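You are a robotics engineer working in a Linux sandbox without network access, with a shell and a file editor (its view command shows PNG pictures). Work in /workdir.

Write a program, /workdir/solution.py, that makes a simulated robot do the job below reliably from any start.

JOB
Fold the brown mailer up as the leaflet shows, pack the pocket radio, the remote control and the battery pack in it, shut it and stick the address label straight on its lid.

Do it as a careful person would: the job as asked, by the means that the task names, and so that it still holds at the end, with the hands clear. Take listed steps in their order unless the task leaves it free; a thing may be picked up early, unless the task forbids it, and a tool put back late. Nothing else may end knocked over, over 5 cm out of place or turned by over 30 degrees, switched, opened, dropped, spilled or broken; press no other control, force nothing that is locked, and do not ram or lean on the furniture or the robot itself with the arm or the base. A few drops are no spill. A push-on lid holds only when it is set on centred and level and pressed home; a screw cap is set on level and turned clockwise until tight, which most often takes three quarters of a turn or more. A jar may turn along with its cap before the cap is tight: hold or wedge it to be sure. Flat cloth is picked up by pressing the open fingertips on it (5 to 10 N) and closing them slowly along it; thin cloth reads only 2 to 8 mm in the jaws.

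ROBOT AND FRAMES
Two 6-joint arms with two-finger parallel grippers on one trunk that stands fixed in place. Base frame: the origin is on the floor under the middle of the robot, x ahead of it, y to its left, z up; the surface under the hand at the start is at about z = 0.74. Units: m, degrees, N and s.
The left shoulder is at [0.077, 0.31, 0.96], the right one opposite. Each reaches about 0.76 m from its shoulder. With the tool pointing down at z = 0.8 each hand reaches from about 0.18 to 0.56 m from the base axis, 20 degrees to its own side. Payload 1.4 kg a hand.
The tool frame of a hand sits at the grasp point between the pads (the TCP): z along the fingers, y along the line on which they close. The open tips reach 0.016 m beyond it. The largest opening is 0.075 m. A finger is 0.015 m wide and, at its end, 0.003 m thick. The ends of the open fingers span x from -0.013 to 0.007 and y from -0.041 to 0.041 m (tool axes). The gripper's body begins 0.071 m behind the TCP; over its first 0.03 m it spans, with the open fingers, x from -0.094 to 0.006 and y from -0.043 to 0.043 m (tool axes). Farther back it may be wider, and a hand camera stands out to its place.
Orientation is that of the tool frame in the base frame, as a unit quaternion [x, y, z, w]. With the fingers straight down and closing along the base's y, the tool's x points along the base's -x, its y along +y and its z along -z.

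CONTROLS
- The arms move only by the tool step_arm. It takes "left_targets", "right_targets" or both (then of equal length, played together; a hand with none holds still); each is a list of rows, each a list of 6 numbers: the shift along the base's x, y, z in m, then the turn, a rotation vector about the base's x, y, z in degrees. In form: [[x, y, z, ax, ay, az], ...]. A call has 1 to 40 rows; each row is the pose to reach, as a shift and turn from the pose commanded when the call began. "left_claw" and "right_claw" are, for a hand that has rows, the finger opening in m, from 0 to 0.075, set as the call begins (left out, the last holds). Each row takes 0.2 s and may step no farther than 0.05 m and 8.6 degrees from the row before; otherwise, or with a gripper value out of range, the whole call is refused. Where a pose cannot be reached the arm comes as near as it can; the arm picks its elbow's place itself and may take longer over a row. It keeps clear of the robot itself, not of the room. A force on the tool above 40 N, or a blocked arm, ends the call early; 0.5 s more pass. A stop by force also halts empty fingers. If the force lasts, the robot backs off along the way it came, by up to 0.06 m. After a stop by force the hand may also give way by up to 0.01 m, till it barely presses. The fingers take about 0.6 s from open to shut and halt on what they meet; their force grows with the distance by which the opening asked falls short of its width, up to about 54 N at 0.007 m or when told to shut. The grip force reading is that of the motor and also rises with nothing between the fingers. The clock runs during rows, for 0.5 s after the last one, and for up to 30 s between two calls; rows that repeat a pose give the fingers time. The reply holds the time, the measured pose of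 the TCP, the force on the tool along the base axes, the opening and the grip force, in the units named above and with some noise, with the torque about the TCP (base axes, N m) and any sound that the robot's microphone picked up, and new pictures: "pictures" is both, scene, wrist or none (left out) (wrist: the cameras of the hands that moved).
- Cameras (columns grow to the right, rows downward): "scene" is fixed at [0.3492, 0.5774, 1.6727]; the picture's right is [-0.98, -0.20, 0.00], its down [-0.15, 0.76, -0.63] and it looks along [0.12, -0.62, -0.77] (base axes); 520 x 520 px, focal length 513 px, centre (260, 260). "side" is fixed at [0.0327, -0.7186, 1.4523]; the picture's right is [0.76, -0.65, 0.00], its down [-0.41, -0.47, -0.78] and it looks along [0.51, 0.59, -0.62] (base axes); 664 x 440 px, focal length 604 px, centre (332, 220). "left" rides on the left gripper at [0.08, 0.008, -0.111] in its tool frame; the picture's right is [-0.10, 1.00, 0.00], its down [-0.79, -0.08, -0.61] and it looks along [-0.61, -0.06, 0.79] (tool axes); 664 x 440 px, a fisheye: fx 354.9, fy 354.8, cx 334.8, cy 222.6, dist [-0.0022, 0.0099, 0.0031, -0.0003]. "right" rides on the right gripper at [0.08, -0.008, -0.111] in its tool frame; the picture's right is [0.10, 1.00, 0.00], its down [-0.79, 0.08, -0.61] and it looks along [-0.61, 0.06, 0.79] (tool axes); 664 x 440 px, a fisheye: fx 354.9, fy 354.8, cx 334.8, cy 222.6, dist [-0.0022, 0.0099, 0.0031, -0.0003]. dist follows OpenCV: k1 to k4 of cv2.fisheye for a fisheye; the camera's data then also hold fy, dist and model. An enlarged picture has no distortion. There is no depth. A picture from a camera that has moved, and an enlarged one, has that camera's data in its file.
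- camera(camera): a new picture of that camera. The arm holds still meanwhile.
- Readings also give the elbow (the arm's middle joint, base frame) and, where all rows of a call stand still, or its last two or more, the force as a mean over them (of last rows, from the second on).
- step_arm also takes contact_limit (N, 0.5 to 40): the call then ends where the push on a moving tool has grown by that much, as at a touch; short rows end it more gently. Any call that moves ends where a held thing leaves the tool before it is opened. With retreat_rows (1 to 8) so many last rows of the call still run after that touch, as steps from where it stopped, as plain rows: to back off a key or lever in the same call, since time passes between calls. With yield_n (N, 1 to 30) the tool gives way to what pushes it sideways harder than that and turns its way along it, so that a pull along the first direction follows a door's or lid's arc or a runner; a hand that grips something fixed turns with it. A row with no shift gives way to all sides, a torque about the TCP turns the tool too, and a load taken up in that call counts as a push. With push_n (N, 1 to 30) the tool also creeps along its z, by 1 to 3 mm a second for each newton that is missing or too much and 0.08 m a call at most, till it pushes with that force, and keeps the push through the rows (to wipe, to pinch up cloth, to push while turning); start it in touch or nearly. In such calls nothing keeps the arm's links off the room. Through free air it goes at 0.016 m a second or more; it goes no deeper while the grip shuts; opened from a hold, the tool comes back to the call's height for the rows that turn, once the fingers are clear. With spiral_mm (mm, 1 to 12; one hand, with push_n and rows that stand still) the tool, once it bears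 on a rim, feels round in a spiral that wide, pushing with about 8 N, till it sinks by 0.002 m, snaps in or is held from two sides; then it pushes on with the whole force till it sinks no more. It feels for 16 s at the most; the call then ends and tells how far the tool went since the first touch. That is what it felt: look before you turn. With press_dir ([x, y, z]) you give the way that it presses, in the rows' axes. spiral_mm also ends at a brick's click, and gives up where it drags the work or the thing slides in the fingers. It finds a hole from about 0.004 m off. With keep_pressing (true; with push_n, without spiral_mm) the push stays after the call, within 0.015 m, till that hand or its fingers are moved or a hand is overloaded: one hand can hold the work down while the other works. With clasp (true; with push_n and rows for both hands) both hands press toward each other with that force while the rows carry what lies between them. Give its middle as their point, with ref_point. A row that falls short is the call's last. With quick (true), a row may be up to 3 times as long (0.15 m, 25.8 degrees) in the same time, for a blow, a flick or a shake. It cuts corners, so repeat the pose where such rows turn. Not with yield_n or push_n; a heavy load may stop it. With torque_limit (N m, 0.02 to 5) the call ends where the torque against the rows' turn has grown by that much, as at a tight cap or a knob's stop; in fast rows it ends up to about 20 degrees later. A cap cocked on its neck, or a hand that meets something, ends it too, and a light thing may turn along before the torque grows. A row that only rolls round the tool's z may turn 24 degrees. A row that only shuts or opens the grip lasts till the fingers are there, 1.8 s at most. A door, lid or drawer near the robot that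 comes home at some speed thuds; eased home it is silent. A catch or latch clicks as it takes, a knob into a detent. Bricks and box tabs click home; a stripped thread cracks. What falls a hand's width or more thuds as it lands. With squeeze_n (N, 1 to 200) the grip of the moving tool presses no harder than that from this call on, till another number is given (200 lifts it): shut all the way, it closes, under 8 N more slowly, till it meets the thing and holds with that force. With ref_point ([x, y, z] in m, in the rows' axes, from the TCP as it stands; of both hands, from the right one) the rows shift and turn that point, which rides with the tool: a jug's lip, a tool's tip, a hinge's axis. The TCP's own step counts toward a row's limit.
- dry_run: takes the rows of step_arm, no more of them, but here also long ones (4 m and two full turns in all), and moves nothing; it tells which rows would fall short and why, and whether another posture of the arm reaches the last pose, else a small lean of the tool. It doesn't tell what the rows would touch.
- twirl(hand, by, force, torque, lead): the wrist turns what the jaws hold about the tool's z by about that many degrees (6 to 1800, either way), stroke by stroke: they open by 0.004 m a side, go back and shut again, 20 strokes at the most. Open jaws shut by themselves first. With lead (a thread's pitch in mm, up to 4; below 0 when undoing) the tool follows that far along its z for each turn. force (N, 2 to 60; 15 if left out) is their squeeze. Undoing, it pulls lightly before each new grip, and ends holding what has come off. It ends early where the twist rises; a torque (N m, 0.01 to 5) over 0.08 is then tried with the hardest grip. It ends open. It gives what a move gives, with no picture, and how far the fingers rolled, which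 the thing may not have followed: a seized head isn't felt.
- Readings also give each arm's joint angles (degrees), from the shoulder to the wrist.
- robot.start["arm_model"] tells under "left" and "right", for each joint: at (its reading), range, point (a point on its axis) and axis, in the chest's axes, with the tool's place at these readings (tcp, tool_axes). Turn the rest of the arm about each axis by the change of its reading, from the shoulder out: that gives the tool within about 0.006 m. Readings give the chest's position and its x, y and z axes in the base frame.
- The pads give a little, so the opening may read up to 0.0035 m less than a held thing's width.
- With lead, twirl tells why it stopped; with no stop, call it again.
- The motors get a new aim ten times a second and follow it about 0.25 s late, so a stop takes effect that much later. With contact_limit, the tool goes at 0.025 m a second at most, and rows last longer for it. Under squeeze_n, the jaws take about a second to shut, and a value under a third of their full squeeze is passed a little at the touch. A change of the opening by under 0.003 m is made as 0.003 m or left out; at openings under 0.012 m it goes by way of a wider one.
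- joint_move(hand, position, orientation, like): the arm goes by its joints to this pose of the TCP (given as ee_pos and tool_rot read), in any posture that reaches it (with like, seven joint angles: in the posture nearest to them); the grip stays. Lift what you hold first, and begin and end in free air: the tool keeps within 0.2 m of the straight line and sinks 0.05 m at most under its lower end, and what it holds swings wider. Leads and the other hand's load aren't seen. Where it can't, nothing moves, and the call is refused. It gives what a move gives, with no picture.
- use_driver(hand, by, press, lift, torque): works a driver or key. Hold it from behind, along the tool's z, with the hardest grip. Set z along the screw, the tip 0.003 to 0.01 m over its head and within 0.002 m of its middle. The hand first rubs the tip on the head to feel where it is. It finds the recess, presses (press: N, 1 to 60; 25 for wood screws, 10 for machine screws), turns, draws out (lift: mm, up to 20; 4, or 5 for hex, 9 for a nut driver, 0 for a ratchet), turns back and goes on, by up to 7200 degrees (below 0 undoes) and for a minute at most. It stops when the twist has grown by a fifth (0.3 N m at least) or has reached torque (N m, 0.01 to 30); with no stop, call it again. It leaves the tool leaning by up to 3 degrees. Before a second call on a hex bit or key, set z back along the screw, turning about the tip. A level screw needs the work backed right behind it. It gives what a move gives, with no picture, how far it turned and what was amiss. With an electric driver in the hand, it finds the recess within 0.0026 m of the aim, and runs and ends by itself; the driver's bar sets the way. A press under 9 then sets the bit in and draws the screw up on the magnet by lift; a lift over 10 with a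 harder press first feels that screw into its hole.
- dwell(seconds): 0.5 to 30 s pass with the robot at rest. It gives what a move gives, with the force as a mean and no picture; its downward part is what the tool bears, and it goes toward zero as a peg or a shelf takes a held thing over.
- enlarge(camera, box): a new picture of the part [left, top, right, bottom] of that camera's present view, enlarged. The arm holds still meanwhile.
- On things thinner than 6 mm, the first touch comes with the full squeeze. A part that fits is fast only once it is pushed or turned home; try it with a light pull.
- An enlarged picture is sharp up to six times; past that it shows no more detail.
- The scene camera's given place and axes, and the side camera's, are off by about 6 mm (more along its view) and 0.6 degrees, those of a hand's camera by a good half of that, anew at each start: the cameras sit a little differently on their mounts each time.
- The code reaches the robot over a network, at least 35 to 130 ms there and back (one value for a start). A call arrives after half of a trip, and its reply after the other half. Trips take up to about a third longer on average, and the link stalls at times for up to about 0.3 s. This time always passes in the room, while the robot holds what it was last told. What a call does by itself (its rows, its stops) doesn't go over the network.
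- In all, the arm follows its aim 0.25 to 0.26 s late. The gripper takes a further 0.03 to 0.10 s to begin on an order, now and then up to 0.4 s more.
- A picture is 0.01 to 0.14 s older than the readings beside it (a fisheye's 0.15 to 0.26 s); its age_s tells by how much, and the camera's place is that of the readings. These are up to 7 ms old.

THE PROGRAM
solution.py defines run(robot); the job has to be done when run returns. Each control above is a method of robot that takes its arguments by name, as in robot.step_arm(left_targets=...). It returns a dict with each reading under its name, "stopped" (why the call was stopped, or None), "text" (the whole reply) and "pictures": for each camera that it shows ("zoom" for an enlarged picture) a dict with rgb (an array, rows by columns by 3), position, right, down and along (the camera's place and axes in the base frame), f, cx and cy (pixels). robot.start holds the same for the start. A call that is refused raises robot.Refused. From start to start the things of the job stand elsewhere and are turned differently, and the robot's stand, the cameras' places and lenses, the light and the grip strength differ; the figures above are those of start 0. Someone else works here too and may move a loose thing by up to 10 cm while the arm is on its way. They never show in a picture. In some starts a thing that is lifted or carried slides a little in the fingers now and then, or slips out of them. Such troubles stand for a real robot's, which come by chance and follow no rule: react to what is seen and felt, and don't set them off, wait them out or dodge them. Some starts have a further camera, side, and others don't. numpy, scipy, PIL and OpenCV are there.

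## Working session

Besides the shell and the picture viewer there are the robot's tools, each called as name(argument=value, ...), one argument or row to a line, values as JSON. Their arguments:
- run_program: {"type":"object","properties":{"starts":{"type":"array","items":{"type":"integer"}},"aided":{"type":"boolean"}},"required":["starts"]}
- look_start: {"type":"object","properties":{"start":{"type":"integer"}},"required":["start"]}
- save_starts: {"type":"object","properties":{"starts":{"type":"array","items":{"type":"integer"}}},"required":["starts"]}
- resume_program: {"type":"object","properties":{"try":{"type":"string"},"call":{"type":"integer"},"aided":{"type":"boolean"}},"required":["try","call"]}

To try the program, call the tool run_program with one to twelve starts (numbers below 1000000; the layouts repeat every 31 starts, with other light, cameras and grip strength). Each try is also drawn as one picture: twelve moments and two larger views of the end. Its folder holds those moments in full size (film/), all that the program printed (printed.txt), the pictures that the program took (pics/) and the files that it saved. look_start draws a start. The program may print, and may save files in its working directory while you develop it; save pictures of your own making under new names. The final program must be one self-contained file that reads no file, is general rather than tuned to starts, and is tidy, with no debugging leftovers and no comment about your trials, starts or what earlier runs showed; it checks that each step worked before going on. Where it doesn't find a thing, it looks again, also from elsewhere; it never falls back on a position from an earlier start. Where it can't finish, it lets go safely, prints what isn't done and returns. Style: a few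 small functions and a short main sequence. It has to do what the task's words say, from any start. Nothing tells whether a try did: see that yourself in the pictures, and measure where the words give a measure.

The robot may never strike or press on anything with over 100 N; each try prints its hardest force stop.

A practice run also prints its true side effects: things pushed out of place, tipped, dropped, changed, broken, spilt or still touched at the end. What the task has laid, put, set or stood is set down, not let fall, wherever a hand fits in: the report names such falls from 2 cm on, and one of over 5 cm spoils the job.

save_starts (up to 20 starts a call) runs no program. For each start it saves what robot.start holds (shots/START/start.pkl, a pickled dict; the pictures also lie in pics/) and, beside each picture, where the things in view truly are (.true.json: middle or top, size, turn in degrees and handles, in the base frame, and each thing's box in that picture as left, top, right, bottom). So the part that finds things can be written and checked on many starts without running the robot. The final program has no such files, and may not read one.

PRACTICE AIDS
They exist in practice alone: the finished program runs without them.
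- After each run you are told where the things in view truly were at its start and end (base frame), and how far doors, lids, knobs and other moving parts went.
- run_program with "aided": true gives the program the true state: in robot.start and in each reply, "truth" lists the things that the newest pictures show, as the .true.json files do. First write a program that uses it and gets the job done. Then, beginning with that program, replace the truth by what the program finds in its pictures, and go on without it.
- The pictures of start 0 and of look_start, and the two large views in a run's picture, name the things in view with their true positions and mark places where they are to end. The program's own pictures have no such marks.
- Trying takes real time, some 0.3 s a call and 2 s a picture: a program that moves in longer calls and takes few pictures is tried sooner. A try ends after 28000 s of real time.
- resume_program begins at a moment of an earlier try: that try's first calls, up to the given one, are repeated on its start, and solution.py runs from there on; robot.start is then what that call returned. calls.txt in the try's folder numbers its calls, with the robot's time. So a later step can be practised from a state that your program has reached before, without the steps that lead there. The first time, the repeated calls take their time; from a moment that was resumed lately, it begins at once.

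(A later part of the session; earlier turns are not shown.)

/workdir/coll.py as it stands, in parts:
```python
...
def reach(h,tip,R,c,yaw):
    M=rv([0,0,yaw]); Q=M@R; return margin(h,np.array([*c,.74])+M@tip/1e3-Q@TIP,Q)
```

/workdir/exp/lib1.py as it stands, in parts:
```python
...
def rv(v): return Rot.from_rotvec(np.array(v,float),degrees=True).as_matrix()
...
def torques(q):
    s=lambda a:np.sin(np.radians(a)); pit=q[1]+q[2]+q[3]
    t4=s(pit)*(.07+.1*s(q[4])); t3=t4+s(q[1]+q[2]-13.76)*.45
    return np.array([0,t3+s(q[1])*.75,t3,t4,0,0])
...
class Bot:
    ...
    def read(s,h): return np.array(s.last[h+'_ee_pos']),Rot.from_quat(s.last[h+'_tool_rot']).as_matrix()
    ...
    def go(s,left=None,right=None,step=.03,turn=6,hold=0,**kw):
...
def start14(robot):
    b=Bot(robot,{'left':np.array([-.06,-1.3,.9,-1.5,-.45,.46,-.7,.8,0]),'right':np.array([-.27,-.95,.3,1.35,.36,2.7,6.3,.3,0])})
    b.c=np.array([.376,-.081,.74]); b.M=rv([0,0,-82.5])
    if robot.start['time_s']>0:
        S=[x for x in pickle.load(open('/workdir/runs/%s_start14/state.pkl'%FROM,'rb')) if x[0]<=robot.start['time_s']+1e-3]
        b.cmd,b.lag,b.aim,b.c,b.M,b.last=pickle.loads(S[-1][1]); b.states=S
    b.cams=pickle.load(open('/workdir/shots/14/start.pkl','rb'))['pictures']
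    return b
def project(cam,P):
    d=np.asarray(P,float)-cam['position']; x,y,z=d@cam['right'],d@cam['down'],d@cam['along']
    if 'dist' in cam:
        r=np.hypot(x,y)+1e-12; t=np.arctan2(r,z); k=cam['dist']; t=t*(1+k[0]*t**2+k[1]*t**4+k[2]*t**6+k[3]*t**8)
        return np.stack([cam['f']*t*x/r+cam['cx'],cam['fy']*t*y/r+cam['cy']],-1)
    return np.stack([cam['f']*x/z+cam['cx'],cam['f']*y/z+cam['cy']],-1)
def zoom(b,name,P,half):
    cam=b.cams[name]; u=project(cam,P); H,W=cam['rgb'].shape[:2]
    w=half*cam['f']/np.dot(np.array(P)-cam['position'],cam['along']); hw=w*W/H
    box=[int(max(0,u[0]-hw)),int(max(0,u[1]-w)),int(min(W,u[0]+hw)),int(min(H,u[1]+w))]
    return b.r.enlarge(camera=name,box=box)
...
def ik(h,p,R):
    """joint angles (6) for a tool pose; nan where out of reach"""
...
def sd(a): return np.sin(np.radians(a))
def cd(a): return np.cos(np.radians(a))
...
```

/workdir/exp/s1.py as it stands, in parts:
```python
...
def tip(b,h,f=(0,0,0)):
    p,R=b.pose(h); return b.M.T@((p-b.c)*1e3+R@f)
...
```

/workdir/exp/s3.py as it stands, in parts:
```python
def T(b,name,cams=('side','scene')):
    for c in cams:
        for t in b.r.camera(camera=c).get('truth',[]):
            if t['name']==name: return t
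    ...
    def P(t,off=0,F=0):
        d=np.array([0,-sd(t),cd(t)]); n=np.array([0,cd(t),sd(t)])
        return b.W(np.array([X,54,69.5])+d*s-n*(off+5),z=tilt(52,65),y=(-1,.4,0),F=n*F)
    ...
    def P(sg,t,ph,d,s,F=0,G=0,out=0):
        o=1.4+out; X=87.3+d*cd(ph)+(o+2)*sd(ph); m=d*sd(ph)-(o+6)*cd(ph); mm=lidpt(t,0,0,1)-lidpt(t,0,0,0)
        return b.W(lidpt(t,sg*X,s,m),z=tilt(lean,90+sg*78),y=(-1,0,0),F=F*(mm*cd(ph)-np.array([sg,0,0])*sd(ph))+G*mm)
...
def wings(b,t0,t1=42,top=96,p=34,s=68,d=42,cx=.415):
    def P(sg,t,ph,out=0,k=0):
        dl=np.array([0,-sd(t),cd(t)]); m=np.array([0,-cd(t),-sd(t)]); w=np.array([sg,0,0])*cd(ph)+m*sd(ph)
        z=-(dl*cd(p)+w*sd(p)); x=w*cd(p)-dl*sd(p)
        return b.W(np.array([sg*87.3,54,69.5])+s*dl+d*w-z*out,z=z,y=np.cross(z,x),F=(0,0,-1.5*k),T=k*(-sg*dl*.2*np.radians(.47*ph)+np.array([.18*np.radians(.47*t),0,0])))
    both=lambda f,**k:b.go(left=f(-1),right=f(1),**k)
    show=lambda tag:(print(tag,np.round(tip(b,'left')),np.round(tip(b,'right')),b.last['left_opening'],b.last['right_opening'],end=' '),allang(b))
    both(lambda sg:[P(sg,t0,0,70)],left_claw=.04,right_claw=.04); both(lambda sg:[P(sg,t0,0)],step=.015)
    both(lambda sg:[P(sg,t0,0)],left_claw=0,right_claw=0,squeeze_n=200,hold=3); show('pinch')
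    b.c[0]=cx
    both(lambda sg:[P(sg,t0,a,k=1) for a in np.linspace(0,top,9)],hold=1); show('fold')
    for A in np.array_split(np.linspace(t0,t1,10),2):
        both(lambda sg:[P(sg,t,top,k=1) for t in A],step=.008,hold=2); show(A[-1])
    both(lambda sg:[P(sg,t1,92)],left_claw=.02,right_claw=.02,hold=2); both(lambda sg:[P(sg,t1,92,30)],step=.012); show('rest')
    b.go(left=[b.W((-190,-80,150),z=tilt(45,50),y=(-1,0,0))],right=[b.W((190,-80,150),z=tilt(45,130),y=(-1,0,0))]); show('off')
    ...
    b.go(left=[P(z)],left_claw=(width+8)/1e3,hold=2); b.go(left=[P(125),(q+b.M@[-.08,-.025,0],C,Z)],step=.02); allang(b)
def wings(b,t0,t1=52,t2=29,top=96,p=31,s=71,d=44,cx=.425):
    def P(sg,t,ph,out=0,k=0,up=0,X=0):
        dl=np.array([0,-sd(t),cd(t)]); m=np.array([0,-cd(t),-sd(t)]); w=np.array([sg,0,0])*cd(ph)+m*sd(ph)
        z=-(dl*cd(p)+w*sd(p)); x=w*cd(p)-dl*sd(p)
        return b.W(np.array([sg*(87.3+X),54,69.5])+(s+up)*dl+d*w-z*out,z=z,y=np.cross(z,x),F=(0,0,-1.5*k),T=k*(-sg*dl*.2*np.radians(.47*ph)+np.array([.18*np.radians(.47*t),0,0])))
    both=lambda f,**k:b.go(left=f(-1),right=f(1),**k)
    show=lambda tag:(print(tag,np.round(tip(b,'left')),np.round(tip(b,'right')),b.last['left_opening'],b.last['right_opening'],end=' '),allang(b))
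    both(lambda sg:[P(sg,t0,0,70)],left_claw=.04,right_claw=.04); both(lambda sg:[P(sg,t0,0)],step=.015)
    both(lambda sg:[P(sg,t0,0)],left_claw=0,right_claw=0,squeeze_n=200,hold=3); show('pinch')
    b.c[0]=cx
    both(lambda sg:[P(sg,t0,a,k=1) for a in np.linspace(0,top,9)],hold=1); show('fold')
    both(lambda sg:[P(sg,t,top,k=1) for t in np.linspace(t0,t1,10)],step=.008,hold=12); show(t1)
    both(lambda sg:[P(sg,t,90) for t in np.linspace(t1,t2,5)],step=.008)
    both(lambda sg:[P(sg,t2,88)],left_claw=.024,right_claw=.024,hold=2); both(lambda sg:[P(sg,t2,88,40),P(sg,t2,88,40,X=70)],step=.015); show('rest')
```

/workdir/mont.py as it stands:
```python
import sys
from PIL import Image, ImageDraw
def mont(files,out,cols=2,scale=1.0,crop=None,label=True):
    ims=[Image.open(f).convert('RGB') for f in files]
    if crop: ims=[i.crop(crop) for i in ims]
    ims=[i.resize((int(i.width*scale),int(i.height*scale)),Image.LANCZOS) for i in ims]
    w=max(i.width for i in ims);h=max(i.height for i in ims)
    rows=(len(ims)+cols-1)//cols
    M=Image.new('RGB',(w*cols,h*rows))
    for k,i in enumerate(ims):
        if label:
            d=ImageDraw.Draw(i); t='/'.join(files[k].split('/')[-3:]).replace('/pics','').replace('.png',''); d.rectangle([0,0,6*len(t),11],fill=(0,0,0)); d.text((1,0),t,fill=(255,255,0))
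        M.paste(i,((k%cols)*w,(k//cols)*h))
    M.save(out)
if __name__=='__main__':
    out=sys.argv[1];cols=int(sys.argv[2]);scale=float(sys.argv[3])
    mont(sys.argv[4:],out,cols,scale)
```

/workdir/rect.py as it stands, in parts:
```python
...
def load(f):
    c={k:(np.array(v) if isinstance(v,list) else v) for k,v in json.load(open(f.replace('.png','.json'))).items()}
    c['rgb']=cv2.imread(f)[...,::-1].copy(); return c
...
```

```bash
cd /workdir && cat > /tmp/r.py <<'E'
exec(open('/workdir/coll.py').read())
def pose(sg,t,ph,p=31,s=71,d=44):
    dl=np.array([0,-sd(t),cd(t)]); m=np.array([0,-cd(t),-sd(t)]); w=np.array([sg,0,0])*cd(ph)+m*sd(ph)
    z=-(dl*cd(p)+w*sd(p)); x=w*cd(p)-dl*sd(p); return np.array([sg*87.3,54,69.5])+s*dl+d*w,np.c_[x,np.cross(z,x),z]
for t in (42,47,52,56):
  for ph in (96,91):
    print(t,ph,[[round(reach(h,*pose(sg,t,ph),(cx,cy),-90)) for h,sg in(('left',-1),('right',1))] for cx,cy in((.40,0),(.43,0),(.46,0),(.5,0),(.54,0),(.46,.05))])
E
python3 /tmp/r.py
```

```text
42 96 [[24, 24], [27, 27], [32, 32], [34, 34], [36, 36], [23, 36]]
42 91 [[22, 22], [26, 26], [29, 29], [31, 31], [34, 34], [21, 38]]
47 96 [[17, 17], [16, 16], [17, 17], [19, 19], [23, 23], [7, 27]]
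47 91 [[12, 12], [12, 12], [14, 14], [17, 17], [21, 21], [4, 23]]
52 96 [[-2, -2], [-2, -2], [1, 1], [5, 5], [10, 10], [-9, 11]]
52 91 [[-7, -7], [-5, -5], [-2, -2], [3, 3], [8, 8], [-12, 8]]
56 96 [[-18, -18], [-15, -15], [-12, -12], [-6, -6], [-1, -1], [-22, -2]]
56 91 [[-22, -22], [-18, -18], [-14, -14], [-8, -8], [-2, -2], [-24, -5]]
```

```bash
cd /workdir && sed -i 's/def wings(b,t0,t1=52,t2=29,top=96,p=31/def wings(b,t0,t1=49,t2=29,top=96,p=28/; s/    b.c\[0\]=cx/    b.c[:2]=cx,0/' exp/s3.py && ./mk e36 330
```

```text
dry ok 49 calls
```

resume_program(
  try="runs/074_start14",
  call=330,
  aided=true,
)

```text
start 14: the program ran to its end; ended at 458 s after 49 calls; force stops 2, the hardest at 56 N; side effects: none; picture: runs/082_start14/film.png
truly, at the start (base frame, m): brown mailer middle [0.376, -0.081, 0.741], turned -82.0 degrees; pocket radio middle [0.334, 0.216, 0.748], turned -82.0 degrees; brown mailer inside top [0.38, -0.08, 0.743], turned -82.0 degrees; remote control middle [0.462, 0.275, 0.748], turned -116.0 degrees; battery pack middle [0.545, 0.192, 0.748], turned -96.0 degrees; address label middle [0.449, -0.428, 0.815], turned -71.0 degrees; brown mailer front wall middle [0.289, -0.093, 0.741], turned to 0.0 degrees (shut 90.0, open 0.0); brown mailer right front ear middle [0.306, -0.21, 0.741], turned to -0.0 degrees (shut 90.0, open 0.0); brown mailer right outer wall middle [0.393, -0.212, 0.741], turned to -0.0 degrees (shut 90.0, open 0.0); brown mailer left front ear middle [0.274, 0.025, 0.741], turned to -0.0 degrees (shut 90.0, open 0.0); brown mailer right wall top middle [0.398, -0.249, 0.741], turned to 0.0 degrees (shut 90.0, open 0.0); brown mailer back wall middle [0.463, -0.069, 0.741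], turned to -0.0 degrees (shut 90.0, open 0.0); brown mailer left outer wall middle [0.358, 0.05, 0.741], turned to -0.0 degrees (shut 90.0, open 0.0); brown mailer right back ear middle [0.477, -0.187, 0.741], turned to 0.0 degrees (shut 90.0, open 0.0); brown mailer right inner wall middle [0.403, -0.286, 0.741], turned to 0.0 degrees (shut 90.0, open 0.0); brown mailer left wall top middle [0.353, 0.087, 0.741], turned to 0.0 degrees (shut 90.0, open 0.0)
truly, at the end (base frame, m): brown mailer middle [0.316, 0.073, 0.795], turned -117.0 degrees; pocket radio middle [0.354, 0.083, 0.762], turned -117.0 degrees; brown mailer inside top [0.317, 0.072, 0.792], turned -117.0 degrees; remote control middle [0.378, 0.067, 0.751], turned -117.0 degrees; battery pack middle [0.546, 0.191, 0.748], turned -96.0 degrees; address label middle [0.449, -0.428, 0.815], turned -71.0 degrees; brown mailer left outer wall middle [0.391, 0.145, 0.796], turned to 89.6 degrees (shut 90.0, open 0.0); brown mailer left inner wall middle [0.388, 0.138, 0.796], turned to 88.5 degrees (shut 90.0, open 0.0); brown mailer left wall top middle [0.42, 0.126, 0.796], turned to 90.9 degrees (shut 90.0, open 0.0); brown mailer right wall top middle [0.332, -0.043, 0.796], turned to 85.5 degrees (shut 90.0, open 0.0); brown mailer right outer wall middle [0.3, -0.03, 0.796], turned to 89.6 degrees (shut 90.0, open 0.0); brown mailer right inner wall middle [0.305, -0.024, 0.796], turned to 93.9 degrees (shut 90.0, open 0.0); brown mailer front wall middle [0.345, 0.058, 0.849], turned to 91.0 degrees (shut 90.0, open 0.0); brown mailer left lid wing middle [0.474, 0.117, 0.743], turned to 1.2 degrees (shut 90.0, open 0.0); brown mailer right lid wing middle [0.371, -0.082, 0.742], turned to -0.2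 degrees (shut 90.0, open 0.0); brown mailer back wall middle [0.346, 0.057, 0.741], turned to 89.5 degrees (shut 90.0, open 0.0)
truly, parts that move: brown mailer front wall turns from 90 (shut) to 0 (open) degrees: 0 at the start, 0 to 91.1 on the way, 91 at the end; brown mailer right front ear turns from 90 (shut) to 0 (open) degrees: -0 at the start, -0 to 89.5 on the way, 89.5 at the end; brown mailer right outer wall turns from 90 (shut) to 0 (open) degrees: -0 at the start, -0 to 89.7 on the way, 89.6 at the end; brown mailer left front ear turns from 90 (shut) to 0 (open) degrees: -0 at the start, -0 to 89.5 on the way, 89.5 at the end; brown mailer right wall top turns from 90 (shut) to 0 (open) degrees: 0 at the start, 0 to 85.6 on the way, 85.5 at the end; brown mailer back wall turns from 90 (shut) to 0 (open) degrees: -0 at the start, -0 to 90.3 on the way, 89.5 at the end; brown mailer left outer wall turns from 90 (shut) to 0 (open) degrees: -0 at the start, -0 to 89.7 on the way, 89.6 at the end; brown mailer right back ear turns from 90 (shut) to 0 (open) degrees: 0 at the start, 0 to 0 on the way, 0 at the end
grip 0.0535 [-2.6  0.4  1.6] [ 0.04 -0.34 -0.94]
place 0.0535 [-27.   10.   16.6] [ 1. -0.  0.]
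 M=(-55, -24, 1, -93.0, 0) li=6 lwato=92 linwa=87 louwa=90 lfrea=90 bawa=89 frwa=89 rwato=86 lbaea=90
grip 0.0 [11.8 -2.5 23.6] [ 0.17 -0.44 -0.88]
place 0.0 [78.  63.5 78.6] [ 0.  2. 14.]
 M=(-25, -95, 55, -108.0, 90) frwa=91 lfrea=90 lwato=91 linwa=88 louwa=90 bawa=90 li=3 rwato=86 rinwa=94 rouwa=90
grip 0.0378 [-0.2 -0.4  2.2] [-0.15 -0.31 -0.94]
place 0.0375 [ 0.2 22.8 47.3] [ 0.  2. 10.]
 M=(-38, -130, 55, -110.0, 89) lfrea=90 lwato=91 linwa=88 frwa=89 louwa=90 bawa=89 rwato=86 rfrea=90
pinch [-131.   48.  139.] [133.  48. 138.] 0.0 0.0  M=(0, 0, 55, -110.0, 89) lfrea=90 rouwa=90 rwato=86 rinwa=94 louwa=90 lwato=91 linwa=88 frwa=89 rfrea=90
fold [-83.   2. 132.] [ 85.   3. 132.] 0.0 0.0  M=(-27, -193, 55, -110.0, 89) rwato=86 lwato=91 frwa=89 lfrea=90 rinwa=94 rouwa=90 linwa=88
STOP stopped in row 9 (left hand): the force on the tool passed its limit at 56 N (the readings are from after the stop); the commanded pose is now the measured one
49 [-73. -18. 138.] [ 84. -18. 132.] 0.0 0.0  M=(-27, -192, 55, -110.0, 90) rwato=86 frwa=91 lwato=91 rinwa=94 rouwa=90 lfrea=90 louwa=90
STOP stopped in row 8 (left hand): the force on the tool passed its limit at 41 N (the readings are from after the stop); the commanded pose is now the measured one
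rest [-161.  -56.  117.] [156. -55. 128.] 0.0241 0.0241  M=(-31, -127, 55, -117.0, 89) louwa=90 lwato=91 rwato=86 rouwa=90 rinwa=94 frwa=91 bawa=90 linwa=88
```

```bash
cd /workdir && ls runs/082_start14/film | tr '\n' ' '; sed -n 331,346p runs/082_start14/calls.txt | tr '\n' ';'; python3 mont.py v/a.png 2 1 $(ls runs/082_start14/pics/*.png | head -2) runs/082_start14/film/03* runs/082_start14/film/05*; python3 - <<'E'
import pickle,numpy as np
exec(open('/workdir/exp/lib1.py').read())
S=pickle.load(open('/workdir/runs/082_start14/state.pkl','rb'))
for t,s in S:
    if 380<t<412:
        cmd,lag,aim,c,M,last=pickle.loads(s); print(t,np.round(M.T@(aim['left'][0]-c)*1e3),np.round(M.T@(np.array(last['left_ee_pos'])-c)*1e3),last['left_opening'],last['left_ft_force'],last['left_joint angles'])
E
```

```text
00_379s.png 01_379s.png 02_401s.png 03_401s.png 04_401s.png 05_426s.png 06_426s.png 07_451s.png 08_451s.png 09_451s.png 10_458s.png 11_458s.png 331 381.8 s step_arm;332 386.0 s step_arm;333 387.3 s step_arm;334 389.9 s step_arm;335 393.5 s step_arm;336 394.6 s step_arm;337 396.0 s step_arm;338 398.8 s step_arm;339 398.8 s enlarge;340 398.9 s enlarge;341 401.5 s step_arm;342 402.6 s step_arm;343 406.0 s step_arm;344 410.2 s step_arm;345 411.3 s step_arm;346 412.7 s step_arm;381.8 [-200.  -30.  200.] [-207.  -34.  215.] 0.0297 [-1.5, -0.4, -0.4] [-1.4, 14.0, 0.0, 96.3, 68.9, 70.8, -4.2]
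386.0 [-172.  -52.   30.] [-178.  -56.   43.] 0.0742 [0.4, 0.3, 1.3] [12.2, 17.7, 0.0, 132.8, 24.3, 71.5, -71.3]
387.3 [-172.  -52.    4.] [-178.  -55.   16.] 0.0742 [0.4, 1.0, 1.2] [12.1, 22.8, 0.0, 134.1, 18.0, 71.5, -71.5]
389.9 [-172.  -52.    4.] [-179.  -56.   15.] 0.0535 [-0.8, 0.4, 1.2] [12.0, 23.1, 0.0, 134.0, 18.1, 71.5, -72.0]
393.5 [-27.  12.  30.] [-33.   5.  41.] 0.0535 [0.0, 0.1, 1.0] [37.0, 26.8, 0.0, 124.6, 3.0, 84.9, -57.7]
394.6 [-27.  12.  18.] [-33.   6.  29.] 0.0535 [1.0, -0.1, 0.5] [37.0, 28.8, 0.0, 125.3, -0.2, 85.0, -57.7]
396.0 [-27.  12.  18.] [-32.   5.  29.] 0.061 [0.8, 0.6, 3.0] [37.1, 28.8, 0.0, 125.2, 0.0, 84.8, -57.5]
398.8 [-107.  -13.  125.] [-113.  -17.  138.] 0.0616 [3.1, -3.0, 0.4] [26.0, 1.3, 0.0, 130.1, 23.7, 79.9, -67.7]
401.5 [-150.  158.   30.] [-155.  173.   64.] 0.051 [-2.0, 1.2, 6.3] [8.5, 44.9, 0.0, 84.9, 31.4, 65.7, -87.6]
402.6 [-150.  158.   11.] [-154.  182.   58.] 0.0512 [2.2, -0.4, 9.5] [8.4, 46.0, 0.0, 85.4, 27.6, 65.5, -87.7]
406.0 [-150.  158.   11.] [-155.  167.   37.] 0.0 [-0.2, -0.7, 4.2] [8.4, 47.8, 0.0, 86.4, 28.7, 65.3, -87.8]
410.2 [46. 12. 26.] [66. 45. 88.] 0.0 [0.0, 2.8, 13.1] [44.1, 29.7, 0.0, 114.3, -5.5, 86.3, -52.0]
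411.3 [46. 12. 14.] [70. 58. 88.] 0.0 [0.3, 2.2, 14.0] [43.7, 31.0, 0.0, 114.5, -10.3, 86.7, -52.8]
```

View /workdir/v/a.png

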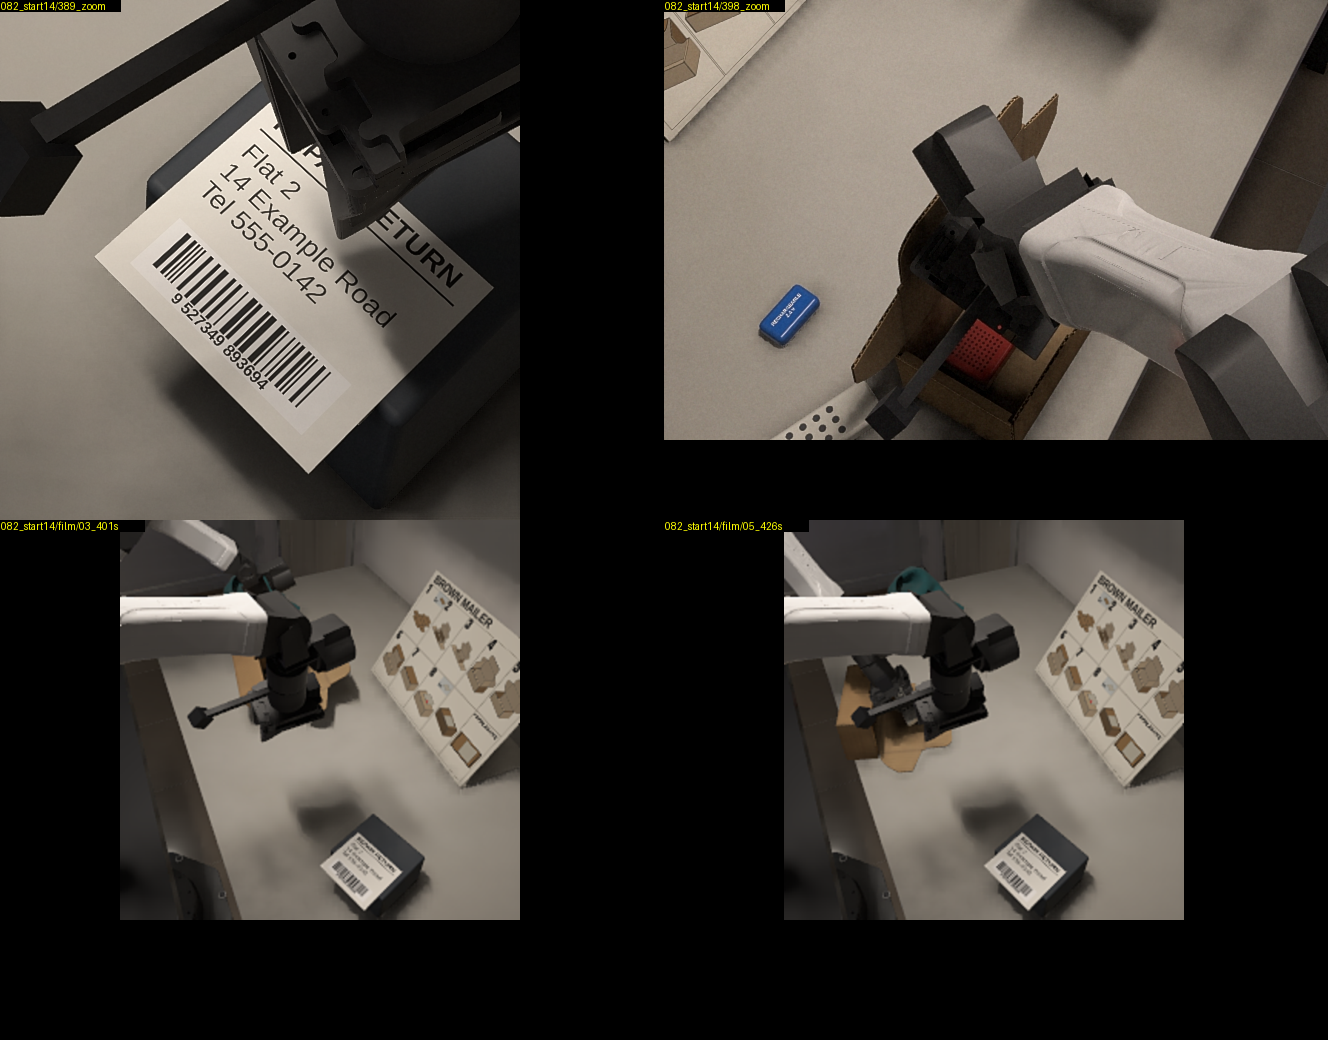

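```bash
cd /workdir && cat > exp/e37.py <<'E'
FROM='082'
def run(robot):
    b=start14(robot); p,Q,F=b.aim['left']
    def m(tag):
        for t in zoom(b,'side',b.P(0,0,40),.1).get('truth',[]):
            if t['name'] in('brown mailer','pocket radio'): tag+=' %s/%.0f/%.0f'%(np.round(b.M.T@(t['centre']-b.c)*1e3).astype(int),t['yaw'],t['tilt'])
        print(tag,np.round(tip(b,'left')))
    m('start')
    for d in ((0,0,20),(0,0,45),(0,0,75),(0,0,107),(-30,-10,107),(-80,-25,107)):
        b.go(left=[(p+b.M@d/1e3,Q,F)],step=.02); m(str(d))
E
./mk e37 337
```

```text
dry ok 13 calls
```

resume_program(
  try="runs/082_start14",
  call=337,
  aided=true,
)

```text
start 14: the program ran to its end; ended at 402 s after 13 calls; force stops 0; side effects: none; picture: runs/083_start14/film.png
truly, at the start (base frame, m): brown mailer middle [0.376, -0.081, 0.741], turned -82.0 degrees; pocket radio middle [0.334, 0.216, 0.748], turned -82.0 degrees; brown mailer inside top [0.38, -0.08, 0.743], turned -82.0 degrees; remote control middle [0.462, 0.275, 0.748], turned -116.0 degrees; battery pack middle [0.545, 0.192, 0.748], turned -96.0 degrees; address label middle [0.449, -0.428, 0.815], turned -71.0 degrees; brown mailer front wall middle [0.289, -0.093, 0.741], turned to 0.0 degrees (shut 90.0, open 0.0); brown mailer right front ear middle [0.306, -0.21, 0.741], turned to -0.0 degrees (shut 90.0, open 0.0); brown mailer right outer wall middle [0.393, -0.212, 0.741], turned to -0.0 degrees (shut 90.0, open 0.0); brown mailer left front ear middle [0.274, 0.025, 0.741], turned to -0.0 degrees (shut 90.0, open 0.0); brown mailer right wall top middle [0.398, -0.249, 0.741], turned to 0.0 degrees (shut 90.0, open 0.0); brown mailer back wall middle [0.463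, -0.069, 0.741], turned to -0.0 degrees (shut 90.0, open 0.0); brown mailer left outer wall middle [0.358, 0.05, 0.741], turned to -0.0 degrees (shut 90.0, open 0.0); brown mailer right back ear middle [0.477, -0.187, 0.741], turned to 0.0 degrees (shut 90.0, open 0.0); brown mailer right inner wall middle [0.403, -0.286, 0.741], turned to 0.0 degrees (shut 90.0, open 0.0); brown mailer left wall top middle [0.353, 0.087, 0.741], turned to 0.0 degrees (shut 90.0, open 0.0)
truly, at the end (base frame, m): brown mailer middle [0.363, 0.094, 0.741], turned -93.0 degrees; pocket radio middle [0.385, 0.118, 0.751], turned -95.0 degrees; brown mailer inside top [0.367, 0.094, 0.743], turned -93.0 degrees; remote control middle [0.462, 0.275, 0.748], turned -116.0 degrees; battery pack middle [0.545, 0.192, 0.748], turned -96.0 degrees; address label middle [0.449, -0.428, 0.815], turned -71.0 degrees; brown mailer left lid wing middle [0.421, 0.203, 0.862], turned to 0.0 degrees (shut 90.0, open 0.0); brown mailer left wall top middle [0.369, 0.189, 0.809], turned to 92.0 degrees (shut 90.0, open 0.0); brown mailer lid middle [0.415, 0.091, 0.862], turned to 5.5 degrees (shut 90.0, open 0.0); brown mailer tuck flap middle [0.409, 0.091, 0.944], turned to 0.0 degrees (shut 90.0, open 0.0); brown mailer left inner wall middle [0.368, 0.185, 0.776], turned to 87.4 degrees (shut 90.0, open 0.0); brown mailer left outer wall middle [0.369, 0.192, 0.776], turned to 89.6 degrees (shut 90.0, open 0.0); brown mailer left front ear middle [0.338, 0.191, 0.775], turned to 89.5 degrees (shut 90.0, open 0.0); brown mailer left back ear middle [0.399, 0.187, 0.775], turned to 89.5 degrees (shut 90.0, open 0.0); brown mailer front wall middle [0.309, 0.097, 0.775], turned to 89.0 degrees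 (shut 90.0, open 0.0); brown mailer back wall middle [0.418, 0.091, 0.776], turned to 88.7 degrees (shut 90.0, open 0.0)
truly, parts that move: brown mailer front wall turns from 90 (shut) to 0 (open) degrees: 0 at the start, 0 to 89.1 on the way, 89 at the end; brown mailer right front ear turns from 90 (shut) to 0 (open) degrees: -0 at the start, -0 to -0 on the way, -0 at the end; brown mailer right outer wall turns from 90 (shut) to 0 (open) degrees: -0 at the start, -0 to 89.6 on the way, 89.6 at the end; brown mailer left front ear turns from 90 (shut) to 0 (open) degrees: -0 at the start, -0 to 89.5 on the way, 89.5 at the end; brown mailer right wall top turns from 90 (shut) to 0 (open) degrees: 0 at the start, 0 to 85.4 on the way, 85.4 at the end; brown mailer back wall turns from 90 (shut) to 0 (open) degrees: -0 at the start, -0 to 89.2 on the way, 88.7 at the end; brown mailer left outer wall turns from 90 (shut) to 0 (open) degrees: -0 at the start, -0 to 89.6 on the way, 89.6 at the end; brown mailer right back ear turns from 90 (shut) to 0 (open) degrees: 0 at the start, 0 to 0 on the way, 0 at the end
start [ -1 -11   2]/-89/0 [-26  10  11]/-92/0 [-26.   9.  17.]
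(0, 0, 20) [ -6 -19  16]/-89/1 [-31   4  26]/-92/1 [-32.   3.  31.]
(0, 0, 45) [ -4 -16  43]/-89/1 [-30   6  52]/-92/1 [-30.   5.  58.]
(0, 0, 75) [ -5 -17  72]/-89/1 [-31   5  82]/-92/1 [-31.   5.  87.]
(0, 0, 107) [ -5 -17 103]/-89/1 [-30   5 113]/-92/1 [-31.   5. 118.]
(-30, -10, 107) [-45 -20   2]/-93/0 [-69   1  11]/-95/0 [-58.  -2. 122.]
(-80, -25, 107) [-45 -20   1]/-93/0 [-70   1  11]/-95/0 [-108.  -13.  124.]
```

```bash
cd /workdir
cat > /tmp/ov.py <<'E'
import json,sys
exec(open('/workdir/exp/lib1.py').read())
def chain(h,q):
    sg=1 if h=='right' else -1
    R=rv([0,0,sg*q[0]]); p=np.array([.06,-sg*.3,.96])+R@[.02,0,0]; out=[(p,R)]
    for a,L in ((q[1],.264),(q[2]-13.76,.2522),(q[3]+13.76,.0739)):
        R=R@rv([0,a,0]); p=p+R[:,2]*L; out.append((p,R))
    R=R@rv([sg*(q[4]-90),0,0])@rv([0,0,sg*q[5]]); out.append((p+R@[.0444,0,.1662],R)); return out
def draw(png,run,t,hs):
    cam=json.load(open(png[:-3]+'json')); im=cv2.imread(png); im=cv2.convertScaleAbs(im,alpha=1.8); cam={k:np.array(v) for k,v in cam.items()}
    S=[x for x in pickle.load(open(f'/workdir/runs/{run}/state.pkl','rb')) if x[0]<=t]; last=pickle.loads(S[-1][1])[-1]
    cal={'left':np.array([-.06,-1.3,.9,-1.5,-.45,.46]),'right':np.array([-.27,-.95,.3,1.35,.36,2.7])}
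    for h in hs:
        q=ik(h,np.array(last[h+'_ee_pos']),Rot.from_quat(last[h+'_tool_rot']).as_matrix()); C=chain(h,q+cal[h]+SAG*torques(q))
        L=lambda a,b,c:cv2.line(im,tuple(map(int,project(cam,a))),tuple(map(int,project(cam,b))),c,1)
        for (a,_),(b,_) in zip(C[:3],C[1:4]): L(a,b,(0,255,0))
        p,R=C[3]; L(p,C[4][0]-C[4][1]@[.0444,0,0],(0,255,0))
        for x in (-.045,-.095):
            P=[p+R@[x,.03*cd(a),.03*sd(a)] for a in range(0,361,30)]
            for a,b in zip(P,P[1:]): L(a,b,(0,255,255))
        p,R=C[2]
        for y in (-.04,.04):
            P=[p+R@[.03*cd(a),y,.03*sd(a)] for a in range(0,361,30)]
            for a,b in zip(P,P[1:]): L(a,b,(255,0,255))
    return im
A=draw('/workdir/runs/082_start14/pics/398_zoom.png','082_start14',399,['left'])
B=draw('/workdir/runs/081_start14/pics/416_zoom.png','081_start14',419.45,['left','right'])
C=draw('/workdir/runs/074_start14/pics/376_zoom.png','074_start14',372.2,['left','right'])
D=draw('/workdir/runs/081_start14/pics/409_zoom.png','081_start14',408.25,['left','right'])
cv2.imwrite('/workdir/v/a.png',np.vstack([np.hstack([A,B]),np.hstack([C,D])]))
E
python3 /tmp/ov.py
```

```text
(no output)
```

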